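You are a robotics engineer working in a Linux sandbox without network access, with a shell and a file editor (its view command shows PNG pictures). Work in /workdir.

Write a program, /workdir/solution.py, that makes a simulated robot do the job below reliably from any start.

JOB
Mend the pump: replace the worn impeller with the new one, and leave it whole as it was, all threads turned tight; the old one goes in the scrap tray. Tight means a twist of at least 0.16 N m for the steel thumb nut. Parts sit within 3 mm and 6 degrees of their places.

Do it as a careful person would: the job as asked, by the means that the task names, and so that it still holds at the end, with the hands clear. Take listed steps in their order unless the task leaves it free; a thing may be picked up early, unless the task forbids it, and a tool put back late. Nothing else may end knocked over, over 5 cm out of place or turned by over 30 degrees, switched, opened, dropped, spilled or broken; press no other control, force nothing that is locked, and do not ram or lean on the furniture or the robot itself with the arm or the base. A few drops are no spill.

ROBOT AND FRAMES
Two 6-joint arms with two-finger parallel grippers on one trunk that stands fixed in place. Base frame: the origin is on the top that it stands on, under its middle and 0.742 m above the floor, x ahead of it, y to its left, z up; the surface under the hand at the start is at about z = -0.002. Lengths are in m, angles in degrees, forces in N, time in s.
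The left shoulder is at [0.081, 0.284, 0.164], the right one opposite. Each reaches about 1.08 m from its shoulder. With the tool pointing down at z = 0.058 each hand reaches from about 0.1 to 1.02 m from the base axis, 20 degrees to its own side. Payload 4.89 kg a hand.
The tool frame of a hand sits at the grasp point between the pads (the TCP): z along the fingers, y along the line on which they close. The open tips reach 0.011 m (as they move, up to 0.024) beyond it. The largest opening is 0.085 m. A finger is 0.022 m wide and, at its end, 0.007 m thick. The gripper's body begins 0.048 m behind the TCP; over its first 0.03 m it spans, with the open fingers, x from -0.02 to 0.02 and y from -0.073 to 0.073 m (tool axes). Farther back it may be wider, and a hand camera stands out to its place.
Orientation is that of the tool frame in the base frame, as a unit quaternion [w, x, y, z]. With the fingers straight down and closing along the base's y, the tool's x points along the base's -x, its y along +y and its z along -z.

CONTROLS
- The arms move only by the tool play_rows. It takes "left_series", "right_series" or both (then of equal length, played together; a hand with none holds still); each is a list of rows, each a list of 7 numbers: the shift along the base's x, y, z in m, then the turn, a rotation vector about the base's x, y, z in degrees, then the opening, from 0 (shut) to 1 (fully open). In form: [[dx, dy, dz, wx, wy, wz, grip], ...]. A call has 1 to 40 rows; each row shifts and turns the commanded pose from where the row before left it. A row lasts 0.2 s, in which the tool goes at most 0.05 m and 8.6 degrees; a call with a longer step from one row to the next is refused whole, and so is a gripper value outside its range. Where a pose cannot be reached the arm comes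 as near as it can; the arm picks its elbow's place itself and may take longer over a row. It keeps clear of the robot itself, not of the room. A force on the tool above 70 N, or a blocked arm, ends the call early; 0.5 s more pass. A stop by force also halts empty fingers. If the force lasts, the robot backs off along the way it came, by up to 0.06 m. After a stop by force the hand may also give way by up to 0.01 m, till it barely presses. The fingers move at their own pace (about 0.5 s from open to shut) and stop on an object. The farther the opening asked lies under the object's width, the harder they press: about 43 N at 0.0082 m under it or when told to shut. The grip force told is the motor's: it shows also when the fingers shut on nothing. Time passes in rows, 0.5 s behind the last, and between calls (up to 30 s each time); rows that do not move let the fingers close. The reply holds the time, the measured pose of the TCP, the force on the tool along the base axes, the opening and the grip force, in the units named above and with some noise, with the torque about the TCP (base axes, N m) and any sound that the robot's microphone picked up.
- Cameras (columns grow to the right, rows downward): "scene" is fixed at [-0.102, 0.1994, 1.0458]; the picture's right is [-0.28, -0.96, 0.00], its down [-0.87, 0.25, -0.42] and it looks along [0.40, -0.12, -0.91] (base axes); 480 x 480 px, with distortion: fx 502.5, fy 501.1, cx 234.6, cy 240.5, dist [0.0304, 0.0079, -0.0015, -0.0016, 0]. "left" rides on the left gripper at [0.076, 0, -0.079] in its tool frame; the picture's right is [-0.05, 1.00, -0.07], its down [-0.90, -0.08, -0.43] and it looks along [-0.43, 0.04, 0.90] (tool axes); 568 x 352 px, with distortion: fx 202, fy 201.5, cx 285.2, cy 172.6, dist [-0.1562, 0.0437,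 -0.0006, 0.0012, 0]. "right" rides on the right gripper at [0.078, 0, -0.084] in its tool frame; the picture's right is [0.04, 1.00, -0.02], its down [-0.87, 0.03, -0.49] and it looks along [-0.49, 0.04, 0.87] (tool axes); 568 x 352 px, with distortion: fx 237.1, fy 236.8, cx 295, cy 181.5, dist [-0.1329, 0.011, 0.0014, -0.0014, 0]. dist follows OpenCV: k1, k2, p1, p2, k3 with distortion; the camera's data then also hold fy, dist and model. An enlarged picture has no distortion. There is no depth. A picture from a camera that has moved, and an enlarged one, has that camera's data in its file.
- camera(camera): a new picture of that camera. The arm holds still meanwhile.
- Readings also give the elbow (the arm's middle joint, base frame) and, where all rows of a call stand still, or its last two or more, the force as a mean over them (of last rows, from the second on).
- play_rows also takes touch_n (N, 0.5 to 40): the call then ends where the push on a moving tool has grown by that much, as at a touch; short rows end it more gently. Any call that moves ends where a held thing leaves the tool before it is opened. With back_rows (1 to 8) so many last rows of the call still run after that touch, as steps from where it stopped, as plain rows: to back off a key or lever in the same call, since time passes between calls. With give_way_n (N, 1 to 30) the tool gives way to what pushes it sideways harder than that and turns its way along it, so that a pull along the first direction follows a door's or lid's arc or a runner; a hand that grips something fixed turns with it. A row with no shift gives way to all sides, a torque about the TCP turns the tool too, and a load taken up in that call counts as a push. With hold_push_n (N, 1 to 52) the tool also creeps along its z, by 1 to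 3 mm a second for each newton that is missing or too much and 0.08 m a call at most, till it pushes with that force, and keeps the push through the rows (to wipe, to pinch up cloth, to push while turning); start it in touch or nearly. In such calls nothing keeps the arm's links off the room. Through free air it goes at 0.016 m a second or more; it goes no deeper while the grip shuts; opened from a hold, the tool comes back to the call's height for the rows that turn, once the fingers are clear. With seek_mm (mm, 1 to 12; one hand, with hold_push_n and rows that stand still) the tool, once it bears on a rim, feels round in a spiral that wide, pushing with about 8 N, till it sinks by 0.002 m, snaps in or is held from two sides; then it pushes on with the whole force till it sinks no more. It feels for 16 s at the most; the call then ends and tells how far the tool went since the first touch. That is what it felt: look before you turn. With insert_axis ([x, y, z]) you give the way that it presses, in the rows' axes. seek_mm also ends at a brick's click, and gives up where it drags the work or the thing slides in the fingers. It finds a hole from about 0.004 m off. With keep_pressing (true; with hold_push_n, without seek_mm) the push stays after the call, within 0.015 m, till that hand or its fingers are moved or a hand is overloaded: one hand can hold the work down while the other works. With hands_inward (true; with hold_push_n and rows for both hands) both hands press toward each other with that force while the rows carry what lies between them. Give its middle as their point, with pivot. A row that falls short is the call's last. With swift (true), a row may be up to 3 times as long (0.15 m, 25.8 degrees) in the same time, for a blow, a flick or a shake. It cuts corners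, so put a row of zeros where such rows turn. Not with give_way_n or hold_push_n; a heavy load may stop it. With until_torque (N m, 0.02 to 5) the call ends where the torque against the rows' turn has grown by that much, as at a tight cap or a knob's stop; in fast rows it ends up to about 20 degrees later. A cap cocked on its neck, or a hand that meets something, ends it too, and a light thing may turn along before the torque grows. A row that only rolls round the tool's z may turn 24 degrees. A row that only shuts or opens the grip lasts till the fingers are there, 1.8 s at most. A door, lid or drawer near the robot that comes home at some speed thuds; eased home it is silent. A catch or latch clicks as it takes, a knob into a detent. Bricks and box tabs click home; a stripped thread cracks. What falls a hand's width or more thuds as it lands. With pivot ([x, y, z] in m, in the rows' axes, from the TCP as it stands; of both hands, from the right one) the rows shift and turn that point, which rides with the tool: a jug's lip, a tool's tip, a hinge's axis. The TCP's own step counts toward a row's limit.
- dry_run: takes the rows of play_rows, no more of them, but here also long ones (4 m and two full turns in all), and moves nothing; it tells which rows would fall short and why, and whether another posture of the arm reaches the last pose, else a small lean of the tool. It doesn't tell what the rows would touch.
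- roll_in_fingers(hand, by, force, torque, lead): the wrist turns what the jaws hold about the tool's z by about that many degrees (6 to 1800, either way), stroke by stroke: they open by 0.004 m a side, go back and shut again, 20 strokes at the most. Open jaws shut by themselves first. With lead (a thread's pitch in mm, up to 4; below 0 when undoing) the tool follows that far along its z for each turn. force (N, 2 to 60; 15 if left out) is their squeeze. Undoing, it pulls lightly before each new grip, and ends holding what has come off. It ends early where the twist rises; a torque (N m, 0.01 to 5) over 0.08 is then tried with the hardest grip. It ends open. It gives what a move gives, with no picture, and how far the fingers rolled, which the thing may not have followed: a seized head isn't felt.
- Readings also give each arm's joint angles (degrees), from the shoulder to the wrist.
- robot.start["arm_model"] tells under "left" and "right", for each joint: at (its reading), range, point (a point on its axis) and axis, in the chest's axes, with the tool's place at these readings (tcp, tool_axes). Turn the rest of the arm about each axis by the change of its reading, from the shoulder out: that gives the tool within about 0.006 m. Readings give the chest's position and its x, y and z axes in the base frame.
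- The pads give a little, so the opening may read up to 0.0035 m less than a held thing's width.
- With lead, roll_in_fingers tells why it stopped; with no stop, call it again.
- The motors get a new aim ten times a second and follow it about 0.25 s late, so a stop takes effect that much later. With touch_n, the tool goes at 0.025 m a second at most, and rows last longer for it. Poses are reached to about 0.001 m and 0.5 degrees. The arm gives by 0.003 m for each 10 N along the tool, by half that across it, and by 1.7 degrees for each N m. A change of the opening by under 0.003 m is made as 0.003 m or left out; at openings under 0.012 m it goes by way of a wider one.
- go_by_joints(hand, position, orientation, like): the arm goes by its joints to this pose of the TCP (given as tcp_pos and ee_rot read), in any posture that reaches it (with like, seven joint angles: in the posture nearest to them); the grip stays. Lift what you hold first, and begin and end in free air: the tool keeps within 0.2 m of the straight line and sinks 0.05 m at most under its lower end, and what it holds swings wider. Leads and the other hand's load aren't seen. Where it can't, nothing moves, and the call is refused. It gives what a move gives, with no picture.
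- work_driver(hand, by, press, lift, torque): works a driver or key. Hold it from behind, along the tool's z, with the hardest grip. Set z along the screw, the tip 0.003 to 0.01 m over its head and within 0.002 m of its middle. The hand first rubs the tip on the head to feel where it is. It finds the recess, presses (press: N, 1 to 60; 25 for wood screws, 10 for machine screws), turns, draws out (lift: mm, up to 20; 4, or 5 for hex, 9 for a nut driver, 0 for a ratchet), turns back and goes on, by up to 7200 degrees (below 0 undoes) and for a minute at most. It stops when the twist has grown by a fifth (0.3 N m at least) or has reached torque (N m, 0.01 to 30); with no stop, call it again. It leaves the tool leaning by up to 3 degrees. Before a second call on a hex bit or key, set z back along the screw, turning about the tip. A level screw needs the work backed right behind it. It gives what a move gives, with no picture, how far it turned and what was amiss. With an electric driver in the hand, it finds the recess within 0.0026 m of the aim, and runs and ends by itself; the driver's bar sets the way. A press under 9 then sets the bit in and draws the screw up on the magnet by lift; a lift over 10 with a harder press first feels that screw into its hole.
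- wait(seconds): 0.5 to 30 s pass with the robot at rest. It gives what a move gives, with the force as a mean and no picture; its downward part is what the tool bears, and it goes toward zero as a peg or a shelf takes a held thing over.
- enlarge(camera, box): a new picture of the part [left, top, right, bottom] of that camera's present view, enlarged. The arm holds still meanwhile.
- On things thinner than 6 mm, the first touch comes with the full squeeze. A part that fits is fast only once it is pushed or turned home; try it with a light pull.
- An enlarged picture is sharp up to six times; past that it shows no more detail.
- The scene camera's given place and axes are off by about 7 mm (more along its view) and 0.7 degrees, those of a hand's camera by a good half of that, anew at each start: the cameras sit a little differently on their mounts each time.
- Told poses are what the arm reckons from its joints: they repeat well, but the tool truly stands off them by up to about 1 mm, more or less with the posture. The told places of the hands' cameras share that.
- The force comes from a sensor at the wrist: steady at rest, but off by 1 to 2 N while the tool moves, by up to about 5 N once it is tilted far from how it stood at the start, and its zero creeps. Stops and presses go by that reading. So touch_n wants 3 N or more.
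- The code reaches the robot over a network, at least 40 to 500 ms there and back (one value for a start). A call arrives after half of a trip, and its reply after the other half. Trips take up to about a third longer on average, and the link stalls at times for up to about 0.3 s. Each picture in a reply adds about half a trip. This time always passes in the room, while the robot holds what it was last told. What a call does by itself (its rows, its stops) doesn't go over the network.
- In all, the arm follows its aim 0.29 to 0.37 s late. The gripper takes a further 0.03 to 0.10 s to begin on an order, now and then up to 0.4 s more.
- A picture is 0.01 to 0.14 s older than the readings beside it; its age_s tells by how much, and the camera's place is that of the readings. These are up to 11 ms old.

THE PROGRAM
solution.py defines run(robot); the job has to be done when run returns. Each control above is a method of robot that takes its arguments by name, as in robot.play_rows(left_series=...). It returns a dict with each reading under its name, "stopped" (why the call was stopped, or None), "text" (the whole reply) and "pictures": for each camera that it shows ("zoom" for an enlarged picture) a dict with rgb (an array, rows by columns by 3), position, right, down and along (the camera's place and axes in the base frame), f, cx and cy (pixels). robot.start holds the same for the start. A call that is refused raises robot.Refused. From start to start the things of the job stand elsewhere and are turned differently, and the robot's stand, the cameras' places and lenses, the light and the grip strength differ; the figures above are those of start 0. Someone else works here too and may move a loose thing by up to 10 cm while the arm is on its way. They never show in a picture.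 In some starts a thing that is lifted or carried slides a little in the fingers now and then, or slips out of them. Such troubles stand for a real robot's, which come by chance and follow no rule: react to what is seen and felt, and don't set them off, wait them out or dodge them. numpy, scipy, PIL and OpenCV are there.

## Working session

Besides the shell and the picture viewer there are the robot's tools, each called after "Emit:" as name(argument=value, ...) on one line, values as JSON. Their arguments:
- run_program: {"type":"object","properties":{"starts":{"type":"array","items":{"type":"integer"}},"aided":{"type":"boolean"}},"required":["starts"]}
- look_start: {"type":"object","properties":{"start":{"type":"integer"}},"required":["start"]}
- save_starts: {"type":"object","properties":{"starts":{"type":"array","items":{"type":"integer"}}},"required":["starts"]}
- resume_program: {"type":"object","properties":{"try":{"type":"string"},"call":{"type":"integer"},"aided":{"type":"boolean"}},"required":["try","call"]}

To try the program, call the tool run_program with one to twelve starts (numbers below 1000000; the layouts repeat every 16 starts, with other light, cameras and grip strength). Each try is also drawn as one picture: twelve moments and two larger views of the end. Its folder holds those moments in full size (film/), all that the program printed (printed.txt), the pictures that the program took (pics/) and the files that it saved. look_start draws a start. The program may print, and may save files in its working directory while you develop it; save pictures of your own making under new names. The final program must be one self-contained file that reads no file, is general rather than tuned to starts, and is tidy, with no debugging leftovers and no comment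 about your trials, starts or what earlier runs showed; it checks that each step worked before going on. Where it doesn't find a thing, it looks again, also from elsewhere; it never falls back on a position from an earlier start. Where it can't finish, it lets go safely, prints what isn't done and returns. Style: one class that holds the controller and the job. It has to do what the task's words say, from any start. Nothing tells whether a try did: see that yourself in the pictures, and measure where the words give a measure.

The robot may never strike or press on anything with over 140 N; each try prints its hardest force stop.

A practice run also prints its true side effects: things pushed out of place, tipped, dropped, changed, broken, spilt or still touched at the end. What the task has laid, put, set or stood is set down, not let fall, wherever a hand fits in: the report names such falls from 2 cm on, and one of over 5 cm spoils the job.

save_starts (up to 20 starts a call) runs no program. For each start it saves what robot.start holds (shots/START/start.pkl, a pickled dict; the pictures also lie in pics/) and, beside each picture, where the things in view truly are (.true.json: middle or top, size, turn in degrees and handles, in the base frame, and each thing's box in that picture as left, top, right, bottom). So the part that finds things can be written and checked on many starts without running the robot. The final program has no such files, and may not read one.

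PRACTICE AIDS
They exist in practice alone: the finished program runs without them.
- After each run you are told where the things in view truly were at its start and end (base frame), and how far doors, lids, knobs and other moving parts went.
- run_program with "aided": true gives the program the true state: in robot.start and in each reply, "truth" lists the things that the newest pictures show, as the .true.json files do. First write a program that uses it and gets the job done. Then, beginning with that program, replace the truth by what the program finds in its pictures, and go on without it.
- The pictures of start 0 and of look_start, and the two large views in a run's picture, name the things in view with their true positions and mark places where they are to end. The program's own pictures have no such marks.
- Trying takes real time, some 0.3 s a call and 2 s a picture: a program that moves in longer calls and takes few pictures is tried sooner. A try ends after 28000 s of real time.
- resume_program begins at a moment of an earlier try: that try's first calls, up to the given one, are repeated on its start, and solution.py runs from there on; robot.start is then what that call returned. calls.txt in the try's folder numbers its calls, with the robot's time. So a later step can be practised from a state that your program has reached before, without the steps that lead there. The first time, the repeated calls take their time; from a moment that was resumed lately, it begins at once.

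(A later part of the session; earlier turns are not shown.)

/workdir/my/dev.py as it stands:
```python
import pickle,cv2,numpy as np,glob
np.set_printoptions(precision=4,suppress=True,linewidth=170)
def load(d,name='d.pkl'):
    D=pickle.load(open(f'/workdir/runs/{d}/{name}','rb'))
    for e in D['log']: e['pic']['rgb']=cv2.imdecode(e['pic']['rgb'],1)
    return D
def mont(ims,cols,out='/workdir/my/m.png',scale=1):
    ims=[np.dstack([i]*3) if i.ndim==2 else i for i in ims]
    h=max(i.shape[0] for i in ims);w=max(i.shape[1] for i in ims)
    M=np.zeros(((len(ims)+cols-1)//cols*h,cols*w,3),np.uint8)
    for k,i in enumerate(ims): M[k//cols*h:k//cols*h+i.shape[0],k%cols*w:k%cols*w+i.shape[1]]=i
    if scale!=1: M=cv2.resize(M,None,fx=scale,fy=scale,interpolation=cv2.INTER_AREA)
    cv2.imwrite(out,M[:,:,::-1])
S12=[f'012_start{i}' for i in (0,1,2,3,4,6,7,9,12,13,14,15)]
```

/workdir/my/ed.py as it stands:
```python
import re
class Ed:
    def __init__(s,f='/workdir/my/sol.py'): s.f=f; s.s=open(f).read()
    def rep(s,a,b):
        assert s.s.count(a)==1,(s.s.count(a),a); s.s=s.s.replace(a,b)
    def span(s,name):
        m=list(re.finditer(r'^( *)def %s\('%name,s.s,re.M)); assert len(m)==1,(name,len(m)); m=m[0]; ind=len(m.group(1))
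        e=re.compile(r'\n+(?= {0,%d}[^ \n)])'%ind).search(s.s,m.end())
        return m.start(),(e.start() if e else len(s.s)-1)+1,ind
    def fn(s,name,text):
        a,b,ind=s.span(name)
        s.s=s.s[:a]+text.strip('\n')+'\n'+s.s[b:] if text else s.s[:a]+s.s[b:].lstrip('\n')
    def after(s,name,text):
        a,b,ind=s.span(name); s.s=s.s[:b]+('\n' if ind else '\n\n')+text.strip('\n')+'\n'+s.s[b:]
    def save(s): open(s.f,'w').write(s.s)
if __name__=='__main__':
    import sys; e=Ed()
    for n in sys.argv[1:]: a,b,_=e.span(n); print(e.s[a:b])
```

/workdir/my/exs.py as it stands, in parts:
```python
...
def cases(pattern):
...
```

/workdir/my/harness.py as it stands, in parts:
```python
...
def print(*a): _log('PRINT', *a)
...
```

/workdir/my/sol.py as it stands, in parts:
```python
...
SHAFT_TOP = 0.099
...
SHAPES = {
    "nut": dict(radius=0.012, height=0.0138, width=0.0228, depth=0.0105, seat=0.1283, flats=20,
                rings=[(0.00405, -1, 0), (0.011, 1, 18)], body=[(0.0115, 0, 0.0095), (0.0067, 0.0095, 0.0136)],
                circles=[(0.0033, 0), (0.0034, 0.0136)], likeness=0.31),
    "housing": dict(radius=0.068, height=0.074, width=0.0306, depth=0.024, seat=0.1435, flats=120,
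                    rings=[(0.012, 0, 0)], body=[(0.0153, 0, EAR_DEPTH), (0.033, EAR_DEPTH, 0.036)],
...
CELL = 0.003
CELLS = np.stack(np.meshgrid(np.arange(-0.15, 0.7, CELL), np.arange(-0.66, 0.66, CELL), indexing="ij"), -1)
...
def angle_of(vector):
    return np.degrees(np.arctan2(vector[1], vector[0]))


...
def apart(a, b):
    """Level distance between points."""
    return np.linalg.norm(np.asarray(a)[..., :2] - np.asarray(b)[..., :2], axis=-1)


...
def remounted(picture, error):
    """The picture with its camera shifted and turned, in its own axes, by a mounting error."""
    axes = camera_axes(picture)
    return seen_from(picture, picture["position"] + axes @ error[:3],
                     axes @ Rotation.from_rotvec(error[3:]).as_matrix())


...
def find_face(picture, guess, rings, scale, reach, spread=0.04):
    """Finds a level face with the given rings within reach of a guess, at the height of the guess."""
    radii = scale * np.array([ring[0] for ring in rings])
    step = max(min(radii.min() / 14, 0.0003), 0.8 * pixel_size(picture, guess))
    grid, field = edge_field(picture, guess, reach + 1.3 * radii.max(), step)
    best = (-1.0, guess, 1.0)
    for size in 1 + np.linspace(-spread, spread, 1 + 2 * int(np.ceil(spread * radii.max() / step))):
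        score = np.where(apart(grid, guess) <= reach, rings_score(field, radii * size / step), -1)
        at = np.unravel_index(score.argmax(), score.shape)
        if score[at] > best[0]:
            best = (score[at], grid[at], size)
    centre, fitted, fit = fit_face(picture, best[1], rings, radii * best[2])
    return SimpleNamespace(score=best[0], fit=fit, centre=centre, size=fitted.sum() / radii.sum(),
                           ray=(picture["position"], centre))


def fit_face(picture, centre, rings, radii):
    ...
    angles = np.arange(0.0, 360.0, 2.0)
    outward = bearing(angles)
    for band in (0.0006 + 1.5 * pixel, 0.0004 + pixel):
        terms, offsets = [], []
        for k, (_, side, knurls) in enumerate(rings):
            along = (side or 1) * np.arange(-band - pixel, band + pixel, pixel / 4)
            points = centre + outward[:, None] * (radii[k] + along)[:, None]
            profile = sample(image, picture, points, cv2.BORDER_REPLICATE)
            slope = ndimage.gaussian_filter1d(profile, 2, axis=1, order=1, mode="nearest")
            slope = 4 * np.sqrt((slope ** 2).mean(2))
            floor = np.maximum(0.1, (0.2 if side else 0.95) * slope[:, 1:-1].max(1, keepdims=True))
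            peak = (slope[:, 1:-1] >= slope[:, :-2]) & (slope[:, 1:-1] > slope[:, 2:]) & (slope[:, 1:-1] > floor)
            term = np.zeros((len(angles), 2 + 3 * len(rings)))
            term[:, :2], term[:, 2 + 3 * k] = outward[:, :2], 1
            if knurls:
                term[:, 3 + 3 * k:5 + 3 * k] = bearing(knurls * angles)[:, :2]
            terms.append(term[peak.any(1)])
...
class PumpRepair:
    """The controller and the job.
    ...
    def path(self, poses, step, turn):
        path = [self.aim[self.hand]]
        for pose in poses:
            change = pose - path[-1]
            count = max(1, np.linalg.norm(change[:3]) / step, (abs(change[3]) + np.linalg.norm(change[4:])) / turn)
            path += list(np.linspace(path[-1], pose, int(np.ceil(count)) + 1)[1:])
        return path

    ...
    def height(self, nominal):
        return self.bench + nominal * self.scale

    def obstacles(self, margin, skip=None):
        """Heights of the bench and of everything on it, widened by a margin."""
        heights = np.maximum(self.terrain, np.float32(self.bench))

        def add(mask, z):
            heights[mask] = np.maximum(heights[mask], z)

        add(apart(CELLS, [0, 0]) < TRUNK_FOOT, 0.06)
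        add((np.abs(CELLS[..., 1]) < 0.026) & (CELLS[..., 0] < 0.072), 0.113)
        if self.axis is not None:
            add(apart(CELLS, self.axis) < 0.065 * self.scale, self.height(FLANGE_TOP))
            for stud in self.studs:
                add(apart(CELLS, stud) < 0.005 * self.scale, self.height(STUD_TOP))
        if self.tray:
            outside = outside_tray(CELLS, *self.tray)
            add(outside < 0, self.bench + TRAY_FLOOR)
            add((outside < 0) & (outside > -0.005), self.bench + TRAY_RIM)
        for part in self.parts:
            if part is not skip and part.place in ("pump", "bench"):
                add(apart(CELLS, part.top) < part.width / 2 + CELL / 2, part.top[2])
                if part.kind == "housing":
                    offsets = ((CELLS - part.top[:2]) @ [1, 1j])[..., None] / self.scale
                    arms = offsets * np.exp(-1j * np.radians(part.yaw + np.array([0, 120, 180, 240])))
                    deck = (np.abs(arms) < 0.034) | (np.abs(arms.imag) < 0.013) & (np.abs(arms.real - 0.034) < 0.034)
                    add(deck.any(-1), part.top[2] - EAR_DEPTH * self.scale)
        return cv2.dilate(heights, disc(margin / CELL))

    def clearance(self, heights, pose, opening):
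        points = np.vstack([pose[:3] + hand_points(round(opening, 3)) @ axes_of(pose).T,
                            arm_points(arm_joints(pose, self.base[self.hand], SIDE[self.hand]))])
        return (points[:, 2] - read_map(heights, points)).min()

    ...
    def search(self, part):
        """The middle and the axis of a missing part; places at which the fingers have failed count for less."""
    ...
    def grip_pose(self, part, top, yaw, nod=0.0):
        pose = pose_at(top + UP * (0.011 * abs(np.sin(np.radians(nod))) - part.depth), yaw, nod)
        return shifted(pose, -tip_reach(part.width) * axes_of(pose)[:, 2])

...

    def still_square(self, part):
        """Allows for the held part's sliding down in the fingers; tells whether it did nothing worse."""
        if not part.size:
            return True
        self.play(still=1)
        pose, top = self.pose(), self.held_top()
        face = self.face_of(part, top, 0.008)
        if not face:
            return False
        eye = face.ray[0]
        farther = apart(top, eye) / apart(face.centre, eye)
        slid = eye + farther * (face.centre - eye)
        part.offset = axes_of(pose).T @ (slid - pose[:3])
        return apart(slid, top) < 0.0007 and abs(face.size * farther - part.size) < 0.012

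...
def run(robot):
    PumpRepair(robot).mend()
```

```bash
cd /workdir; cat my/pm.py; ls runs/033_start100; cat runs/033_start100/printed.txt | head -30; ls runs/033_start100/film
```

```text
import sys; sys.path.insert(0,'/workdir/my')
from dev import *
cols=int(sys.argv[1]); scale=float(sys.argv[2]); ims=[]
for a in sys.argv[3:]:
    if 'start' in a: L={e['n']:e for e in load(a)['log']}; run=a
    else:
        im=L[int(a)]['pic']['rgb'].copy(); cv2.putText(im,run[4:]+' '+a,(4,22),0,0.7,(255,255,0),2); ims.append(im)
mont(ims,cols,scale=scale)
calls.txt
d.pkl
film
film.png
log.txt
pics
printed.txt
solution.py
322 905.5 new impeller has slid in fingers
414 1025.5 new impeller is out of reach
423 1044.9 new impeller is out of reach
432 1063.9 new impeller is out of reach
441 1083.2 new impeller is out of reach
450 1102.0 new impeller is out of reach
459 1121.1 new impeller is out of reach
459 1121.1 Stopped, as the new impeller is out of reach. Not done: fitting the new impeller, fitting the shaft cap, fitting the ho00_0s.png
01_26s.png
02_45s.png
03_73s.png
04_98s.png
05_122s.png
06_214s.png
07_330s.png
08_577s.png
09_802s.png
10_942s.png
11_1123s.png
```

```bash
cd /workdir; cat my/dev.py; cat my/x_b.py; cat my/x_a.py; ./lg 033_start102 345 375 200
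```

```text
import pickle,cv2,numpy as np,glob
np.set_printoptions(precision=4,suppress=True,linewidth=170)
def load(d,name='d.pkl'):
    D=pickle.load(open(f'/workdir/runs/{d}/{name}','rb'))
    for e in D['log']: e['pic']['rgb']=cv2.imdecode(e['pic']['rgb'],1)
    return D
def mont(ims,cols,out='/workdir/my/m.png',scale=1):
    ims=[np.dstack([i]*3) if i.ndim==2 else i for i in ims]
    h=max(i.shape[0] for i in ims);w=max(i.shape[1] for i in ims)
    M=np.zeros(((len(ims)+cols-1)//cols*h,cols*w,3),np.uint8)
    for k,i in enumerate(ims): M[k//cols*h:k//cols*h+i.shape[0],k%cols*w:k%cols*w+i.shape[1]]=i
    if scale!=1: M=cv2.resize(M,None,fx=scale,fy=scale,interpolation=cv2.INTER_AREA)
    cv2.imwrite(out,M[:,:,::-1])
S12=[f'012_start{i}' for i in (0,1,2,3,4,6,7,9,12,13,14,15)]
def _experiment(job):
    import glob
    w = _sys.stdout.write; rng = np.random.default_rng(1)
    job.stand_back(); job.hand = 'right'; job.terrain[:] = -1; job.move(pose_at([0.27, -0.05, 0.36], 270)); aim = dict(job.aim)
    R = []
    for run in ['023_start%d' % s for s in (0, 2, 5, 6, 7, 10, 11, 12, 14)] + ['029_start1', '029_start15', '029_start8']:
        d = _pk.load(open(f'/workdir/runs/{run}/d.pkl', 'rb')); S = [_pk.loads(v) for k, v in sorted(d['saved'].items())]
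        for k, name in ((8, 'new impeller'), (9, 'shaft cap'), (10, 'housing'), (11, 'nut')):
            if k >= len(S): continue
            vars(job).update(S[k]); job.hand = 'right'; job.aim = dict(aim); job.held = None; job.jaws['right'] = 0.04
            for p in job.parts: p.span = max(b[0] for b in SHAPES[p.kind]['body']) * job.scale
            part = [p for p in job.parts if p.name.endswith(name)][0]; top0 = part.top.copy(); assert part.place == 'bench', (run, name, part.place)
            r = part.span if name != 'housing' else 0.06
            room = ndimage.distance_transform_edt((job.bare | (apart(CELLS, top0) < 0.035)) & (job.obstacles(0, part) < job.bench + 0.001)) * CELL - r
            for _ in range(6):
                while True:
                    part.top = top0 + rng.uniform(0.04, 0.1) * bearing(rng.uniform(0, 360))
                    if read_map(room, part.top) > 0.004: break
                part.yaw = rng.uniform(0, 60)
                g = next(job.grips(part, None), None)
                R.append((run, name, part.top, read_map(room, part.top), apart(part.top, job.axis), g is not None, k, part.yaw))
                if g is None: w('%s %s (%.2f %.2f) room %.3f pump %.3f\n' % (run[9:], name[-3:], *part.top[:2], R[-1][3], R[-1][4]))
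    w(f'{sum(not r[5] for r in R)} of {len(R)}\n'); _pk.dump(R, open('R.pkl', 'wb'))
def _experiment(job):
    d = _pk.load(open('/workdir/runs/029_start15/d.pkl', 'rb')); n = max(k for k in d['saved'] if k <= 274)
    _restore(job, '029_start15', n); job.aim = {h: job.pose(h) for h in SIDE}; job.jaws['right'] = 0.0524
    part = job.parts[-1]; yaw = 330
    pose = job.eye_pose(at_height(part.top + 0.078 * bearing(yaw), job.height(0.26)), yaw, 0)
    path = job.path(job.route(pose), 0.045, 8.3)
    w = _sys.stdout.write
    w(f'{np.array(path)}\n'); w(job.robot.dry_run(right_series=job.rows(path))['text'][:300] + '\n')
    r = job.call('play_rows', right_series=job.rows(path + path[-1:] * 2)); w('\n'.join(l for l in r['text'].split('\n') if not l.startswith(('left', 'chest'))) + f'\n{job.pose()}\n')
    job.aim['right'] = job.pose()
    r = job.call('play_rows', right_series=job.rows([job.pose(), pose, pose, pose])); w(f'{job.pose()}\n')
 345 1004.1 . play 3 [0.2003 0.0989 0.1362 234.7699] F [-0.2, 0.7, -0.4] Tz -0.01 o 0.0092 g 0.1 
 345 1004.1 > check_seat <new impeller pump [0.2005 0.0994 0.0829] y25.1>, True
 345 1004.1 < check_seat <new impeller pump [0.2005 0.0994 0.0829] y25.1>
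 345 1004.1 < press_home <new impeller pump [0.2005 0.0994 0.0829] y25.1>
 345 1004.1 < fit_impeller <new impeller pump [0.2005 0.0994 0.0829] y25.1>
 345 1004.1 > make_way 
 345 1004.1 > fit_cap <shaft cap bench [0.2847 0.0153 0.0095] y59.6>, <new impeller pump [0.2005 0.0994 0.0829] y25.1>
 345 1004.1 > fetch <shaft cap bench [0.2847 0.0153 0.0095] y59.6>
 345 1004.1 > find <shaft cap bench [0.2847 0.0153 0.0095] y59.6>
 345 1004.1 > sight <shaft cap bench [0.2847 0.0153 0.0095] y59.6>
 348 1009.0 . play 17 [0.284 0.0163 0.1586 330.0929] F [-0.1, 1.0, -0.4] Tz -0.01 o 0.0092 g 0.0 
 349 1009.0 < find_face <face s0.95 f0.98 z1.0191 [0.2852 0.015 0.0095]>
 351 1013.9 . play 17 [0.2857 0.0147 0.1584 240.1006] F [-0.3, 1.0, -0.1] Tz 0.0 o 0.0092 g 0.0 
 352 1013.9 < find_face <face s0.94 f0.96 z1.0211 [0.2846 0.0152 0.0095]>
 352 1013.9 < sight True <shaft cap bench [0.2848 0.0154 0.0083] y59.6>
 352 1013.9 < find <shaft cap bench [0.2848 0.0154 0.0083] y59.6>
 352 1013.9 > pick_up <shaft cap bench [0.2848 0.0154 0.0083] y59.6>, None
 355 1018.0 . play 8 [0.2845 0.0154 0.0663 269.6758] F [0.1, 0.9, 0.1] Tz 0.01 o 0.0251 g 0.1 
 356 1021.1 . play 11 {'touch_n': 5} [0.2843 0.0155 0.0245 269.6758] F [-0.4, 0.8, 0.3] Tz 0.01 o 0.0251 g 0.1 
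 357 1022.2 . play 1 [0.2844 0.0153 0.0234 269.6758] F [-0.6, 0.9, 0.6] Tz 0.01 o 0.0251 g 0.1 
 358 1023.7 . play 3 [0.2844 0.0153 0.0234 269.6758] F [-0.5, 0.9, 0.6] Tz 0.0 o 0.0251 g 0.1 
 359 1023.7 < find_face <face s0.75 f0.31 z0.9127 [0.2847 0.015 0.0083]>
 359 1023.7 !! pick_up LookupError('the shaft cap has been moved')
 359 1023.7 !! fetch LookupError('the shaft cap has been moved')
 359 1023.7 !! fit_cap LookupError('the shaft cap has been moved')
 359 1023.7 PRINT shaft cap has been moved
 359 1023.7 > make_way 
 359 1023.7 > fit_cap <shaft cap bench [0.2848 0.0154 0.0083] y59.6>, <new impeller pump [0.2005 0.0994 0.0829] y25.1>
 359 1023.7 > fetch <shaft cap bench [0.2848 0.0154 0.0083] y59.6>
 359 1023.7 > find <shaft cap bench [0.2848 0.0154 0.0083] y59.6>
 359 1023.7 > sight <shaft cap bench [0.2848 0.0154 0.0083] y59.6>
 362 1028.8 . play 16 [0.2845 0.0173 0.1587 329.9822] F [0.0, 0.6, 0.1] Tz 0.01 o 0.0251 g 0.0 
 363 1028.8 < find_face <face s0.95 f0.98 z1.0257 [0.2847 0.0151 0.0083]>
 365 1033.8 . play 17 [0.2854 0.0161 0.1581 240.1581] F [-0.5, 1.1, -0.3] Tz -0.02 o 0.0251 g 0.1 
 366 1033.8 < find_face <face s0.93 f0.95 z1.0256 [0.2847 0.0155 0.0083]>
 366 1033.8 < sight True <shaft cap bench [0.2847 0.0152 0.0084] y59.6>
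 366 1033.8 < find <shaft cap bench [0.2847 0.0152 0.0084] y59.6>
 366 1033.8 > pick_up <shaft cap bench [0.2847 0.0152 0.0084] y59.6>, None
 369 1037.3 . play 8 [0.2837 0.0156 0.0668 269.5951] F [-0.5, 1.2, 0.3] Tz 0.0 o 0.0251 g 0.1 
 370 1040.4 . play 11 {'touch_n': 5} [0.2839 0.0163 0.0247 269.5951] F [-0.1, 1.6, 0.2] Tz 0.01 o 0.0251 g 0.0 
 371 1041.5 . play 1 [0.2839 0.0162 0.0235 269.5951] F [-0.2, 1.3, 0.5] Tz 0.0 o 0.0251 g 0.1 
 372 1042.6 . play 1 [0.2847 0.0157 0.0234 269.5951] F [-0.4, 1.1, 0.7] Tz -0.01 o 0.0251 g 0.0 
 373 1044.1 . play 3 [0.2847 0.0157 0.0234 269.5951] F [-0.3, 1.0, 0.7] Tz 0.0 o 0.0251 g 0.0 
 374 1044.1 < find_face <face s0.76 f0.38 z0.9274 [0.285 0.0151 0.0084]>
 374 1044.1 !! pick_up LookupError('the shaft cap has been moved')
 374 1044.1 !! fetch LookupError('the shaft cap has been moved')
 374 1044.1 !! fit_cap LookupError('the shaft cap has been moved')
 374 1044.1 PRINT shaft cap has been moved
 374 1044.1 > make_way 
 374 1044.1 > fit_cap <shaft cap bench [0.2847 0.0152 0.0084] y59.6>, <new impeller pump [0.2005 0.0994 0.0829] y25.1>
 374 1044.1 > fetch <shaft cap bench [0.2847 0.0152 0.0084] y59.6>
 374 1044.1 > find <shaft cap bench [0.2847 0.0152 0.0084] y59.6>
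 374 1044.1 > sight <shaft cap bench [0.2847 0.0152 0.0084] y59.6>
```

```bash
cd /workdir; grep -h "find_face" runs/033_start102/log.txt | awk '$1>=359 && $1<=450' | grep -v "s0.9" | sed 's/  */ /g'; python3 - <<'E'
import re,glob
for f in sorted(glob.glob('/workdir/runs/03[0-3]_*/log.txt')):
    L=open(f).read().split('\n'); out=[]
    for i,l in enumerate(L):
        if '> pick_up <shaft cap' in l:
            for m in L[i:i+25]:
                if 'find_face' in m: out.append(re.search(r's\S+ f\S+ z\S+',m).group(0)); break
    print(f.split('/')[3],out[:3])
E
python3 my/pm.py 3 0.6 033_start102 349 359 374
```

```text
 359 1023.7 < find_face <face s0.75 f0.31 z0.9127 [0.2847 0.015 0.0083]>
 374 1044.1 < find_face <face s0.76 f0.38 z0.9274 [0.285 0.0151 0.0084]>
 389 1064.7 < find_face <face s0.74 f0.29 z0.9351 [0.2847 0.0155 0.008 ]>
 404 1085.1 < find_face <face s0.74 f0.32 z0.9387 [0.2848 0.016 0.0071]>
 418 1104.3 < find_face <face s0.76 f0.27 z0.9157 [0.2848 0.0153 0.0081]>
 433 1124.7 < find_face <face s0.71 f0.36 z0.9008 [0.2844 0.0157 0.0075]>
 448 1145.1 < find_face <face s0.74 f0.46 z0.9529 [0.2849 0.0157 0.0073]>
030_start15 []
031_start3 []
032_start0 []
032_start10 ['s0.84 f0.88 z1.0269']
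032_start11 ['s0.13 f0.23 z0.9033', 's0.90 f0.67 z1.0281']
032_start12 ['s0.14 f0.29 z0.9549', 's0.88 f0.42 z0.9825']
032_start14 ['s0.88 f0.85 z1.0118']
032_start15 ['s0.84 f0.54 z0.9821']
032_start2 ['s0.84 f0.77 z1.0230']
032_start3 ['s0.84 f0.55 z1.0026']
032_start4 ['s0.84 f0.42 z0.9790']
032_start5 ['s0.89 f0.84 z1.0085']
032_start7 ['s0.78 f0.56 z0.9961']
032_start8 ['s0.94 f0.73 z1.0190']
033_start100 []
033_start101 ['s0.90 f0.61 z0.9997']
033_start102 ['s0.75 f0.31 z0.9127', 's0.76 f0.38 z0.9274', 's0.74 f0.29 z0.9351']
033_start103 ['s0.84 f0.89 z1.0103']
033_start104 ['s0.82 f0.35 z0.9951']
033_start105 ['s0.90 f0.88 z1.0228']
033_start106 ['s0.82 f0.77 z1.0181']
033_start107 ['s0.90 f0.90 z1.0170']
033_start108 ['s0.90 f0.87 z1.0197']
033_start109 ['s0.90 f0.97 z1.0243']
033_start110 ['s0.89 f0.70 z1.0240']
033_start111 ['s0.85 f0.57 z1.0043']
```

View /workdir/my/m.png

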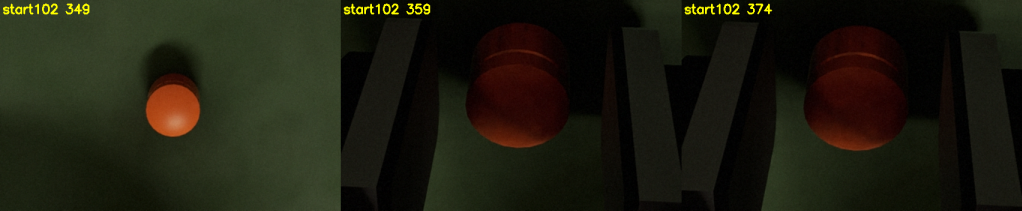

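```bash
cd /workdir/my; cat > /tmp/t50.py <<'E'
import sys; sys.path.insert(0,'/workdir/my')
from dev import *
import sol, inspect, os
src=inspect.getsource(sol.fit_face)
def variant(a,b):
    assert a in src
    g=dict(vars(sol)); exec(src.replace(a,b),g); return g['fit_face']
A='slope = ndimage.gaussian_filter1d(profile, 2, axis=1, order=1, mode="nearest")'
V={'old':sol.fit_face,
   'sm2':variant(A,'slope = ndimage.gaussian_filter(profile, (0.5 if knurls else 2, 2, 0), (0, 1, 0), mode=("wrap", "nearest", "nearest"))'),
   'sm4':variant(A,'slope = ndimage.gaussian_filter(profile, (0.5 if knurls else 4, 2, 0), (0, 1, 0), mode=("wrap", "nearest", "nearest"))')}
import re
for f in sorted(glob.glob('/workdir/runs/03[2-3]_*/log.txt')):
    L=open(f).read().split('\n'); run=f.split('/')[3]; cases=[]
    for i,l in enumerate(L):
        if '> pick_up <shaft cap' in l:
            top=np.array(re.search(r'\[([^\]]*)\]',l).group(1).split(),float)
            for m in L[i:i+25]:
                if 'find_face' in m: cases.append((int(m.split()[0]),top)); break
    if not cases: continue
    D={e['n']:e for e in load(run)['log']}
    for n,top in cases[:4]:
        e=D[n]; pic=sol.remounted(e['pic'],e['err']); s=f'{run[4:]:9s} {n}'
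        for k,v in V.items():
            sol.fit_face=v; r=sol.find_face(pic,top,sol.SHAPES['cap']['rings'],e['scale'],0.004)
            s+=f' | {k} f{r.fit:.2f} z{r.size:.3f} {((r.centre-top)[:2]*1e3).round(2)}'
        print(s,f's{r.score:.2f}')
E
python3 /tmp/t50.py
```

```text
start10   585 | old f0.88 z1.027 [ 0.13 -0.22] | sm2 f0.95 z1.027 [ 0.13 -0.22] | sm4 f0.97 z1.027 [ 0.13 -0.22] s0.83
start11   368 | old f0.22 z0.905 [ 0.95 -3.84] | sm2 f0.14 z0.935 [ 0.71 -4.02] | sm4 f0.12 z0.954 [ 0.62 -3.79] s0.13
start11   441 | old f0.56 z1.020 [0.43 0.21] | sm2 f0.89 z1.029 [0.43 0.31] | sm4 f0.92 z1.029 [0.43 0.32] s0.90
start12   341 | old f0.28 z0.957 [-0.29  1.05] | sm2 f0.05 z1.056 [-0.5   0.86] | sm4 f0.06 z1.059 [-0.44  0.81] s0.14
start12   415 | old f0.38 z0.978 [-0.49 -0.14] | sm2 f0.89 z1.022 [-0.11 -0.2 ] | sm4 f0.92 z1.021 [-0.11 -0.2 ] s0.88
start14   526 | old f0.85 z1.012 [0.14 0.27] | sm2 f0.84 z1.012 [0.14 0.27] | sm4 f0.86 z1.012 [0.14 0.27] s0.88
start15   473 | old f0.54 z0.981 [-0.77 -0.04] | sm2 f0.64 z0.986 [-0.8  -0.01] | sm4 f0.63 z0.988 [-0.81  0.01] s0.85
start2    381 | old f0.75 z1.023 [-0.12  0.03] | sm2 f0.83 z1.023 [-0.12  0.03] | sm4 f0.85 z1.024 [-0.12  0.03] s0.85
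start3    436 | old f0.56 z1.003 [-0.25 -0.26] | sm2 f0.74 z1.014 [-0.2  -0.15] | sm4 f0.73 z1.013 [-0.21 -0.16] s0.84
start4    523 | old f0.44 z0.980 [0.2 0.1] | sm2 f0.48 z0.992 [0.32 0.11] | sm4 f0.64 z1.016 [0.43 0.34] s0.85
start5    392 | old f0.84 z1.008 [-0.57 -0.55] | sm2 f0.92 z1.009 [-0.57 -0.55] | sm4 f0.98 z1.008 [-0.58 -0.55] s0.89
start7    472 | old f0.55 z0.996 [ 0.02 -0.19] | sm2 f0.89 z1.011 [-0.   -0.36] | sm4 f0.94 z1.011 [ 0.   -0.37] s0.77
start8    369 | old f0.73 z1.019 [-0.51  0.01] | sm2 f0.88 z1.020 [-0.52  0.02] | sm4 f0.91 z1.019 [-0.52  0.02] s0.94
start101  331 | old f0.61 z1.000 [-0.45 -0.4 ] | sm2 f0.68 z1.001 [-0.43 -0.41] | sm4 f0.70 z1.002 [-0.42 -0.4 ] s0.90
start102  359 | old f0.31 z0.921 [-0.16 -0.4 ] | sm2 f0.83 z1.013 [-0.17 -0.54] | sm4 f0.86 z1.012 [-0.17 -0.54] s0.75
start102  374 | old f0.30 z0.931 [ 0.2  -0.07] | sm2 f0.79 z1.011 [-0.13 -0.32] | sm4 f0.82 z1.011 [-0.13 -0.32] s0.76
start102  389 | old f0.31 z0.944 [-0.13 -0.  ] | sm2 f0.75 z1.017 [-0.27 -0.14] | sm4 f0.81 z1.016 [-0.28 -0.14] s0.74
start102  404 | old f0.34 z0.940 [0.1  0.36] | sm2 f0.78 z1.023 [0.04 0.24] | sm4 f0.84 z1.025 [0.04 0.26] s0.76
start103  376 | old f0.89 z1.011 [-0.08 -0.52] | sm2 f0.96 z1.011 [-0.08 -0.52] | sm4 f0.97 z1.011 [-0.07 -0.52] s0.84
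start104  395 | old f0.38 z0.978 [-0.13  0.11] | sm2 f0.88 z1.021 [-0.51 -0.  ] | sm4 f0.96 z1.020 [-0.5  0. ] s0.82
start105  362 | old f0.88 z1.023 [-0.14  0.04] | sm2 f0.99 z1.023 [-0.14  0.04] | sm4 f1.00 z1.022 [-0.14  0.04] s0.90
start106  344 | old f0.77 z1.018 [-0.1   0.05] | sm2 f0.91 z1.019 [-0.1   0.05] | sm4 f0.96 z1.019 [-0.1   0.05] s0.83
start107  392 | old f0.90 z1.017 [-0.45 -0.  ] | sm2 f0.98 z1.017 [-0.45 -0.  ] | sm4 f1.00 z1.017 [-0.44  0.  ] s0.90
start108  339 | old f0.87 z1.019 [0.36 0.13] | sm2 f0.97 z1.019 [0.36 0.13] | sm4 f0.99 z1.019 [0.36 0.13] s0.90
start109  495 | old f0.97 z1.024 [ 0.24 -0.03] | sm2 f0.99 z1.024 [ 0.24 -0.03] | sm4 f1.00 z1.023 [ 0.24 -0.03] s0.90
start110  560 | old f0.70 z1.024 [-0.55  0.  ] | sm2 f0.82 z1.029 [-0.61 -0.  ] | sm4 f0.89 z1.031 [-0.63 -0.  ] s0.90
start111  407 | old f0.58 z1.004 [ 0.08 -0.14] | sm2 f0.65 z1.005 [ 0.08 -0.14] | sm4 f0.67 z1.006 [ 0.09 -0.15] s0.86
```

```bash
cd /workdir/my; cat > /tmp/t51.py <<'E'
import sys; sys.path.insert(0,'/workdir/my')
from dev import *
import sol, inspect, os, re
src=inspect.getsource(sol.fit_face)
def variant(a,b):
    assert a in src
    g=dict(vars(sol)); exec(src.replace(a,b),g); return g['fit_face']
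A='slope = ndimage.gaussian_filter1d(profile, 2, axis=1, order=1, mode="nearest")'
V={'old':sol.fit_face,
   'sm3':variant(A,'slope = ndimage.gaussian_filter(profile, (0.7 if knurls else 3, 2, 0), (0, 1, 0), mode=("wrap", "nearest", "nearest"))')}
R=[]
for f in sorted(glob.glob('/workdir/runs/033_*/log.txt')):
    L=open(f).read().split('\n'); run=f.split('/')[3]; cases=[]; kind=None
    for i,l in enumerate(L):
        m=re.search(r'> (\w+) <([a-z ]*?)(nut|cap|impeller|housing) ',l)
        if m: kind=m.group(3); ctx=m.group(1)
        if 'find_face' in l and kind and ctx in('sight','pick_up','still_square'):
            cases.append((int(l.split()[0]),np.array(re.search(r'\[([^\]]*)\]',l).group(1).split(),float),kind,ctx))
    D={e['n']:e for e in load(run)['log']}
    for n,top,kind,ctx in cases:
        e=D[n]; pic=sol.remounted(e['pic'],e['err']); o=[]
        for k,v in V.items():
            sol.fit_face=v; o.append(sol.find_face(pic,top,sol.SHAPES[kind]['rings'],e['scale'],0.002))
        R.append((run,n,kind,ctx,o))
for kind in sol.SHAPES:
  for ctx in ('sight','pick_up','still_square'):
    P=[r for r in R if r[2]==kind and r[3]==ctx and r[4][0].score>0.4]
    if not P: continue
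    q=lambda v:np.percentile(v,[0,5,50,100]).round(3)
    print(kind,ctx,len(P),'score',q([r[4][0].score for r in P]),'\n  fit',q([r[4][0].fit for r in P]),q([r[4][1].fit for r in P]),'size',q([r[4][0].size for r in P]),q([r[4][1].size for r in P]),'d',q([1e3*sol.apart(r[4][0].centre,r[4][1].centre) for r in P]))
E
python3 /tmp/t51.py
```

```text
nut sight 146 score [0.504 0.607 0.765 0.924] 
  fit [0.311 0.474 0.821 0.991] [0.389 0.479 0.826 0.994] size [0.939 0.971 0.984 1.023] [0.939 0.97  0.984 1.023] d [0.    0.001 0.004 0.479]
nut pick_up 64 score [0.66  0.756 0.89  0.93 ] 
  fit [0.877 0.914 0.974 0.992] [0.885 0.931 0.979 0.995] size [0.969 0.979 0.988 0.997] [0.969 0.979 0.988 0.997] d [0.    0.    0.001 0.004]
nut still_square 31 score [0.7   0.748 0.818 0.908] 
  fit [0.846 0.864 0.942 0.981] [0.849 0.877 0.951 0.986] size [0.981 0.982 0.988 0.998] [0.981 0.982 0.988 0.998] d [0.001 0.001 0.002 0.004]
housing sight 68 score [0.946 0.957 0.975 0.984] 
  fit [0.77  0.824 0.896 0.981] [0.774 0.83  0.923 0.987] size [0.983 0.989 0.999 1.012] [0.983 0.989 1.    1.013] d [0.002 0.003 0.012 0.072]
housing pick_up 22 score [0.882 0.886 0.919 0.949] 
  fit [0.825 0.83  0.877 0.949] [0.881 0.882 0.925 0.981] size [0.988 0.993 1.009 1.015] [0.988 0.993 1.008 1.015] d [0.002 0.003 0.009 0.021]
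housing still_square 11 score [0.796 0.804 0.874 0.927] 
  fit [0.664 0.713 0.86  0.941] [0.735 0.766 0.895 0.972] size [0.997 1.    1.009 1.017] [0.996 1.    1.009 1.017] d [0.003 0.003 0.007 0.052]
cap sight 34 score [0.912 0.939 0.952 0.967] 
  fit [0.864 0.932 0.96  0.985] [0.888 0.963 0.985 0.994] size [1.018 1.019 1.022 1.031] [1.018 1.019 1.022 1.031] d [0.    0.002 0.005 0.011]
cap pick_up 17 score [0.725 0.731 0.833 0.911] 
  fit [0.264 0.268 0.595 0.967] [0.656 0.686 0.852 0.997] size [0.902 0.907 1.004 1.024] [1.001 1.005 1.017 1.03 ] d [0.001 0.001 0.072 0.496]
impeller sight 104 score [0.672 0.706 0.762 0.809] 
  fit [0.743 0.812 0.856 0.898] [0.765 0.83  0.878 0.934] size [1.007 1.009 1.016 1.025] [1.006 1.009 1.016 1.025] d [0.    0.001 0.005 0.012]
impeller pick_up 31 score [0.568 0.649 0.695 0.806] 
  fit [0.725 0.776 0.82  0.905] [0.747 0.808 0.857 0.961] size [1.008 1.009 1.019 1.026] [1.008 1.008 1.019 1.026] d [0.003 0.003 0.005 0.009]
impeller still_square 12 score [0.643 0.643 0.688 0.724] 
  fit [0.766 0.771 0.817 0.88 ] [0.814 0.82  0.855 0.897] size [1.01  1.011 1.02  1.03 ] [1.01  1.011 1.019 1.03 ] d [0.003 0.003 0.006 0.011]
```

```bash
cd /workdir/my; cp sol.py sol_v7.py; cat > /tmp/x.py <<'E'
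from ed import *
e=Ed()
e.rep('''slope = ndimage.gaussian_filter1d(profile, 2, axis=1, order=1, mode="nearest")''','''slope = ndimage.gaussian_filter(profile, (0.7 if knurls else 3, 2, 0), (0, 1, 0), mode="nearest")''')
e.rep('''            for stud in self.studs:
                add(apart(CELLS, stud) < 0.005''','''            add(apart(CELLS, self.axis) < 0.005 * self.scale, self.height(SHAFT_TOP))
            for stud in self.studs:
                add(apart(CELLS, stud) < 0.005''')
e.save()
E
PYTHONPATH=. python3 /tmp/x.py; cd ..; ./hl 033_start109 590 715 160 | tail -42; ls runs/033_start109/film; python3 - <<'E'
import cv2,glob,numpy as np
ims=[cv2.imread(sorted(glob.glob(f'/workdir/runs/033_start{s}/film/*'))[-1]) for s in (100,109)]
print(ims[0].shape); cv2.imwrite('/workdir/my/m.png',np.hstack(ims))
E
```

```text
658 . play 10 [0.145 -0.029 0.139 394.550] F [-0.1, -0.4, -0.4] Tz -0.01 o 0.0 g 30.5 ['head pan, tilt: [-1.0, 68.8]', 'stopped in row 6: the held thing left th
658 !! slip_over LookupError('the second nut slipped out of the fingers')
658 PRINT second nut slipped out of fingers
658 > make_way 
658 > fit_nut <second nut lost [0.145 -0.029 0.139] y-133.2>
659 > survey 
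662 . play 30 [0.347 -0.303 0.365 270.083] F [-1.2, 0.4, 0.5] Tz 0.06 o 0.0 g 30.4 ['head pan, tilt: [-1.0, 68.8]']
665 . play 8 [0.307 -0.206 0.381 270.162] F [-0.4, -0.2, -0.4] Tz 0.0 o 0.0 g 30.5 ['head pan, tilt: [-1.0, 68.8]']
668 . play 10 [0.177 -0.106 0.381 270.162] F [0.0, 0.0, -0.1] Tz 0.0 o 0.0 g 30.8 ['head pan, tilt: [-1.0, 68.8]']
671 . play 10 [0.327 -0.024 0.389 270.081] F [-0.5, -0.1, -0.7] Tz 0.0 o 0.0 g 30.7 ['head pan, tilt: [-1.0, 68.8]']
674 . play 10 [0.177 0.075 0.39 270.081] F [0.1, -0.2, -0.2] Tz 0.01 o 0.0 g 30.8 ['head pan, tilt: [-1.0, 68.8]']
677 . play 9 [0.327 0.130 0.394 270.081 ] F [-0.7, -0.2, -0.7] Tz 0.01 o 0.0 g 30.7 ['head pan, tilt: [-1.0, 68.8]']
680 . play 9 [0.207 0.169 0.417 270.081] F [0.7, 0.4, -0.9] Tz 0.03 o 0.0 g 30.4 ['head pan, tilt: [-1.0, 68.8]']
683 . play 8 [0.307 0.227 0.431 270. ] F [0.1, 0.5, -1.2] Tz 0.01 o 0.0 g 30.4 ['head pan, tilt: [-1.0, 68.8]']
684 > ex [0.132 0.015 -0.007], 0.016, 0.008 687 . play 21 [0.133 0.022 0.175 329.982] F [0.0, 0.0, 0.2] Tz 0.01 o 0.0 g 30.8 ['head pan, tilt: [-1.0, 68.8]']
690 . play 17 [0.140 0.014 0.175 240.257] F [-0.6, 0.4, -0.4] Tz 0.0 o 0.0 g 31.2 ['head pan, tilt: [-1.0, 68.8]']
694 . play 19 [0.087 0.049 0.157 329.966 ] F [-0.6, -0.3, 0.8] Tz 0.03 o 0.0 g 30.4 ['head pan, tilt: [-1.0, 68.8]']
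=> (0.526, [0.132 0.011 -0.000], [-0.01 -0.02 1. ])
698 . play 7 [0.134 0.019 0.175 329.982] F [-0.2, 0.0, -0.6] Tz 0.0 o 0.0 g 29.6 ['head pan, tilt: [-1.0, 68.8]']
701 . play 17 [0.140 0.010 0.175 240.001] F [-0.3, 0.5, -0.4] Tz 0.0 o 0.0 g 30.4 ['head pan, tilt: [-1.0, 68.8]']
702 < sight True <second nut lost [0.132 0.012 0.006] y-133.2>
702 > pick_up <second nut bench [0.132 0.012 0.006] y-133.2>, 385.000
702 > cannot_get_at <second nut bench [0.132 0.012 0.006] y-133.2>
702 > change_hand 
704 . play 20 [0.359 -0.26 0.599 180.114] F [-0.4, 0.4, -1.3] Tz 0.0 o 0.0 g 30.6 ['head pan, tilt: [-1.0, 68.8]']
704 !! cannot_get_at LookupError('the second nut is out of reach')
704 !! pick_up LookupError('the second nut is out of reach')
704 PRINT second nut is out of reach
704 > make_way 
704 > fit_nut <second nut bench [0.132 0.012 0.006] y-133.2>
708 . play 23 [0.140 0.013 0.167 164.939] F [-1.1, 0.3, -0.1] Tz 0.02 o 0.060 g 0.1 ['head pan, tilt: [-1.0, 68.8]']
711 . play 28 [0.127 0.011 0.166 -15.060] F [-0.9, 0.3, -0.9] Tz 0.02 o 0.060 g 0.0 ['head pan, tilt: [-1.0, 68.8]']
712 < sight True <second nut bench [0.133 0.011 0.007] y-133.2>
712 > pick_up <second nut bench [0.133 0.011 0.007] y-133.2>, 132.000
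712 > cannot_get_at <second nut bench [0.133 0.011 0.007] y-133.2>
712 > change_hand 
714 . play 36 [0.359 0.259 0.599 179.770] F [-1.0, 0.4, -1.3] Tz -0.01 o 0.060 g 0.0 ['head pan, tilt: [-1.0, 68.8]']
714 !! cannot_get_at LookupError('the second nut is out of reach')
714 !! pick_up LookupError('the second nut is out of reach')
714 PRINT second nut is out of reach
714 > make_way 
714 > fit_nut <second nut bench [0.133 0.011 0.007] y-133.2>
00_0s.png
01_25s.png
02_49s.png
03_86s.png
04_117s.png
05_214s.png
06_440s.png
07_670s.png
08_831s.png
09_1082s.png
10_1334s.png
11_1634s.png
(400, 640, 3)
```

View /workdir/my/m.png

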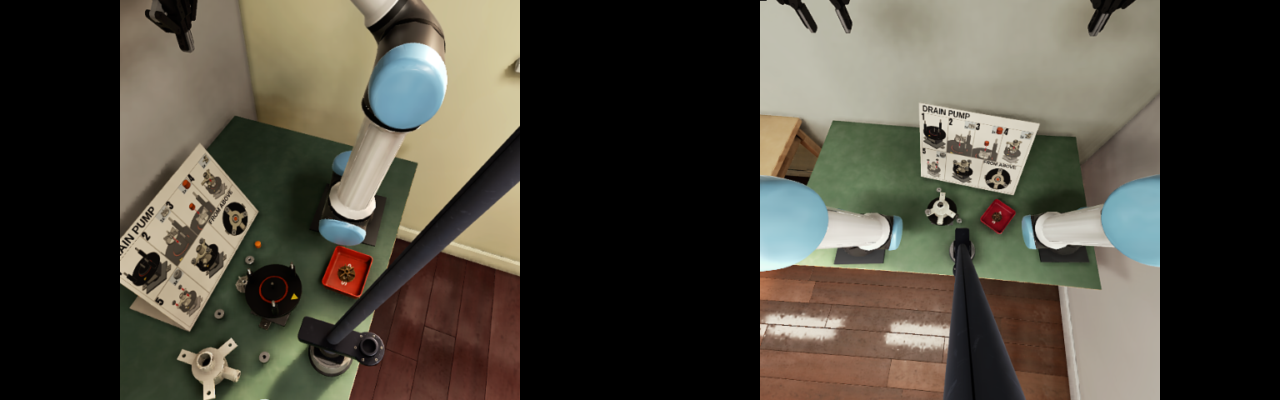

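```bash
cd /workdir/my; cat > /tmp/t52.py <<'E'
import sys; sys.path.insert(0,'/workdir/my')
from dev import *
from sol import *
import pickle
def state(run,n=None):
    d=pickle.load(open(f'/workdir/runs/{run}/d.pkl','rb')); k=max(k for k in d['saved'] if n is None or k<=n)
    job=PumpRepair.__new__(PumpRepair); vars(job).update(pickle.loads(d['saved'][k])); return job
if __name__=='__main__':
  ims=[]
  for run,name,top,yaw in (('033_start100','new impeller',[0.2705,-0.0998,0.012],35),('033_start109','second thumb nut',[0.1325,0.012,0.006],0)):
    job=state(run); job.hand='right'; part=[p for p in job.parts if p.name==name][0]; part.top=np.array(top); part.yaw=yaw
    print(run,job.scale,job.bench,job.axis,job.pump_yaw,apart(part.top,job.axis),angle_of(part.top-job.axis))
    for m in (0.003,0):
        H=job.obstacles(m,part)
        for nod in (0,10,-10,20,-20,35,-35,45,55):
            print(m,nod,[int(y) for y in range(0,360,10) if job.clearance(H,job.grip_pose(part,part.top,y,nod),part.width+0.01)>0.001])
    im=cv2.applyColorMap(np.uint8(np.clip(H/0.2,0,1)*255),cv2.COLORMAP_JET)[:,:,::-1].copy()
    i,j=np.round((part.top[:2]-CELLS[0,0])/CELL).astype(int); cv2.circle(im,(int(j),int(i)),int(part.span/CELL),(255,255,255),1)
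    ims.append(cv2.resize(im[i-60:i+60,j-60:j+60][::-1,::-1],None,fx=4,fy=4,interpolation=0))
  mont(ims,2)
E
python3 /tmp/t52.py; cp /tmp/t52.py t52.py; cd ..; ./lg 033_start109 702 703 200 | head; ./lg 033_start100 412 413 | head
```

```text
033_start100 1.0917360641766394 -0.005363768984899681 [ 0.1726 -0.0798  0.1366] -3.6161292956860507 0.09994140792512037 -11.554770832747232
0.003 0 []
0.003 10 [190, 200]
0.003 -10 []
0.003 20 []
0.003 -20 []
0.003 35 [130, 140]
0.003 -35 []
0.003 45 []
0.003 55 []
0 0 [190]
0 10 [190, 200]
0 -10 []
0 20 []
0 -20 []
0 35 [130, 140, 210]
0 -35 []
0 45 []
0 55 []
033_start109 0.9867613485539525 -0.007435493235643381 [0.1606 0.0847 0.12  ] -5.205521358480269 0.07795865054483413 -111.10213058975535
0.003 0 []
0.003 10 []
0.003 -10 []
0.003 20 []
0.003 -20 []
0.003 35 []
0.003 -35 []
0.003 45 []
0.003 55 []
0 0 []
0 10 []
0 -10 []
0 20 []
0 -20 []
0 35 []
0 -35 []
0 45 [90]
0 55 []
 702 1498.8 < find_face <face s0.67 f0.63 z0.9904 [0.133 0.0124 0.0062]>
 702 1498.8 < sight True <second nut lost [0.1329 0.0122 0.0067] y-133.2>
 702 1498.8 < find <second nut bench [0.1329 0.0122 0.0067] y-133.2>
 702 1498.8 > pick_up <second nut bench [0.1329 0.0122 0.0067] y-133.2>, 385.0000
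 702 1498.8 > cannot_get_at <second nut bench [0.1329 0.0122 0.0067] y-133.2>
 702 1498.8 > hand_over the second nut is out of reach
 702 1498.8 > change_hand 
 702 1498.8 > stand_back 
 412 1018.8 < find_face <face s0.71 f0.84 z1.0165 [0.2709 -0.1001 0.0124]>
 412 1018.8 < find_vanes (0.8082, 35.0000)
 412 1018.8 < find_vanes (0.7004, 34.0000)
 412 1018.8 < find_vanes (0.8262, 35.0000)
 412 1018.8 < sight True <new impeller lost [0.2708 -0.1001 0.0127] y35.0>
 412 1018.8 < find <new impeller bench [0.2708 -0.1001 0.0127] y35.0>
 412 1018.8 > pick_up <new impeller bench [0.2708 -0.1001 0.0127] y35.0>, None
 412 1018.8 > cannot_get_at <new impeller bench [0.2708 -0.1001 0.0127] y35.0>
 412 1018.8 > hand_over the new impeller is out of reach
 412 1018.8 > change_hand 
```

View /workdir/my/m.png

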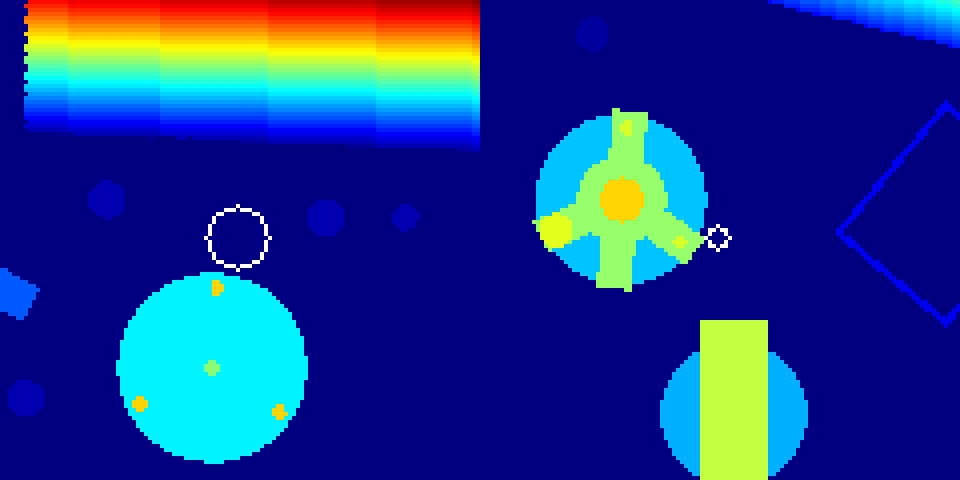

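```bash
cd /workdir; python3 my/pm.py 3 0.7 033_start109 688 691 695 033_start100 403 406 430; cat shots/0/pics/*scene*.true.json | python3 -c "
import json,sys
for o in json.load(sys.stdin): print({k:v for k,v in o.items() if k!='box'})" 2>&1 | cut -c1-220 | head -14
```

```text
Traceback (most recent call last):
  File "<string>", line 3, in <module>
    for o in json.load(sys.stdin): print({k:v for k,v in o.items() if k!='box'})
                                                         ^^^^^^^
AttributeError: 'str' object has no attribute 'items'
```

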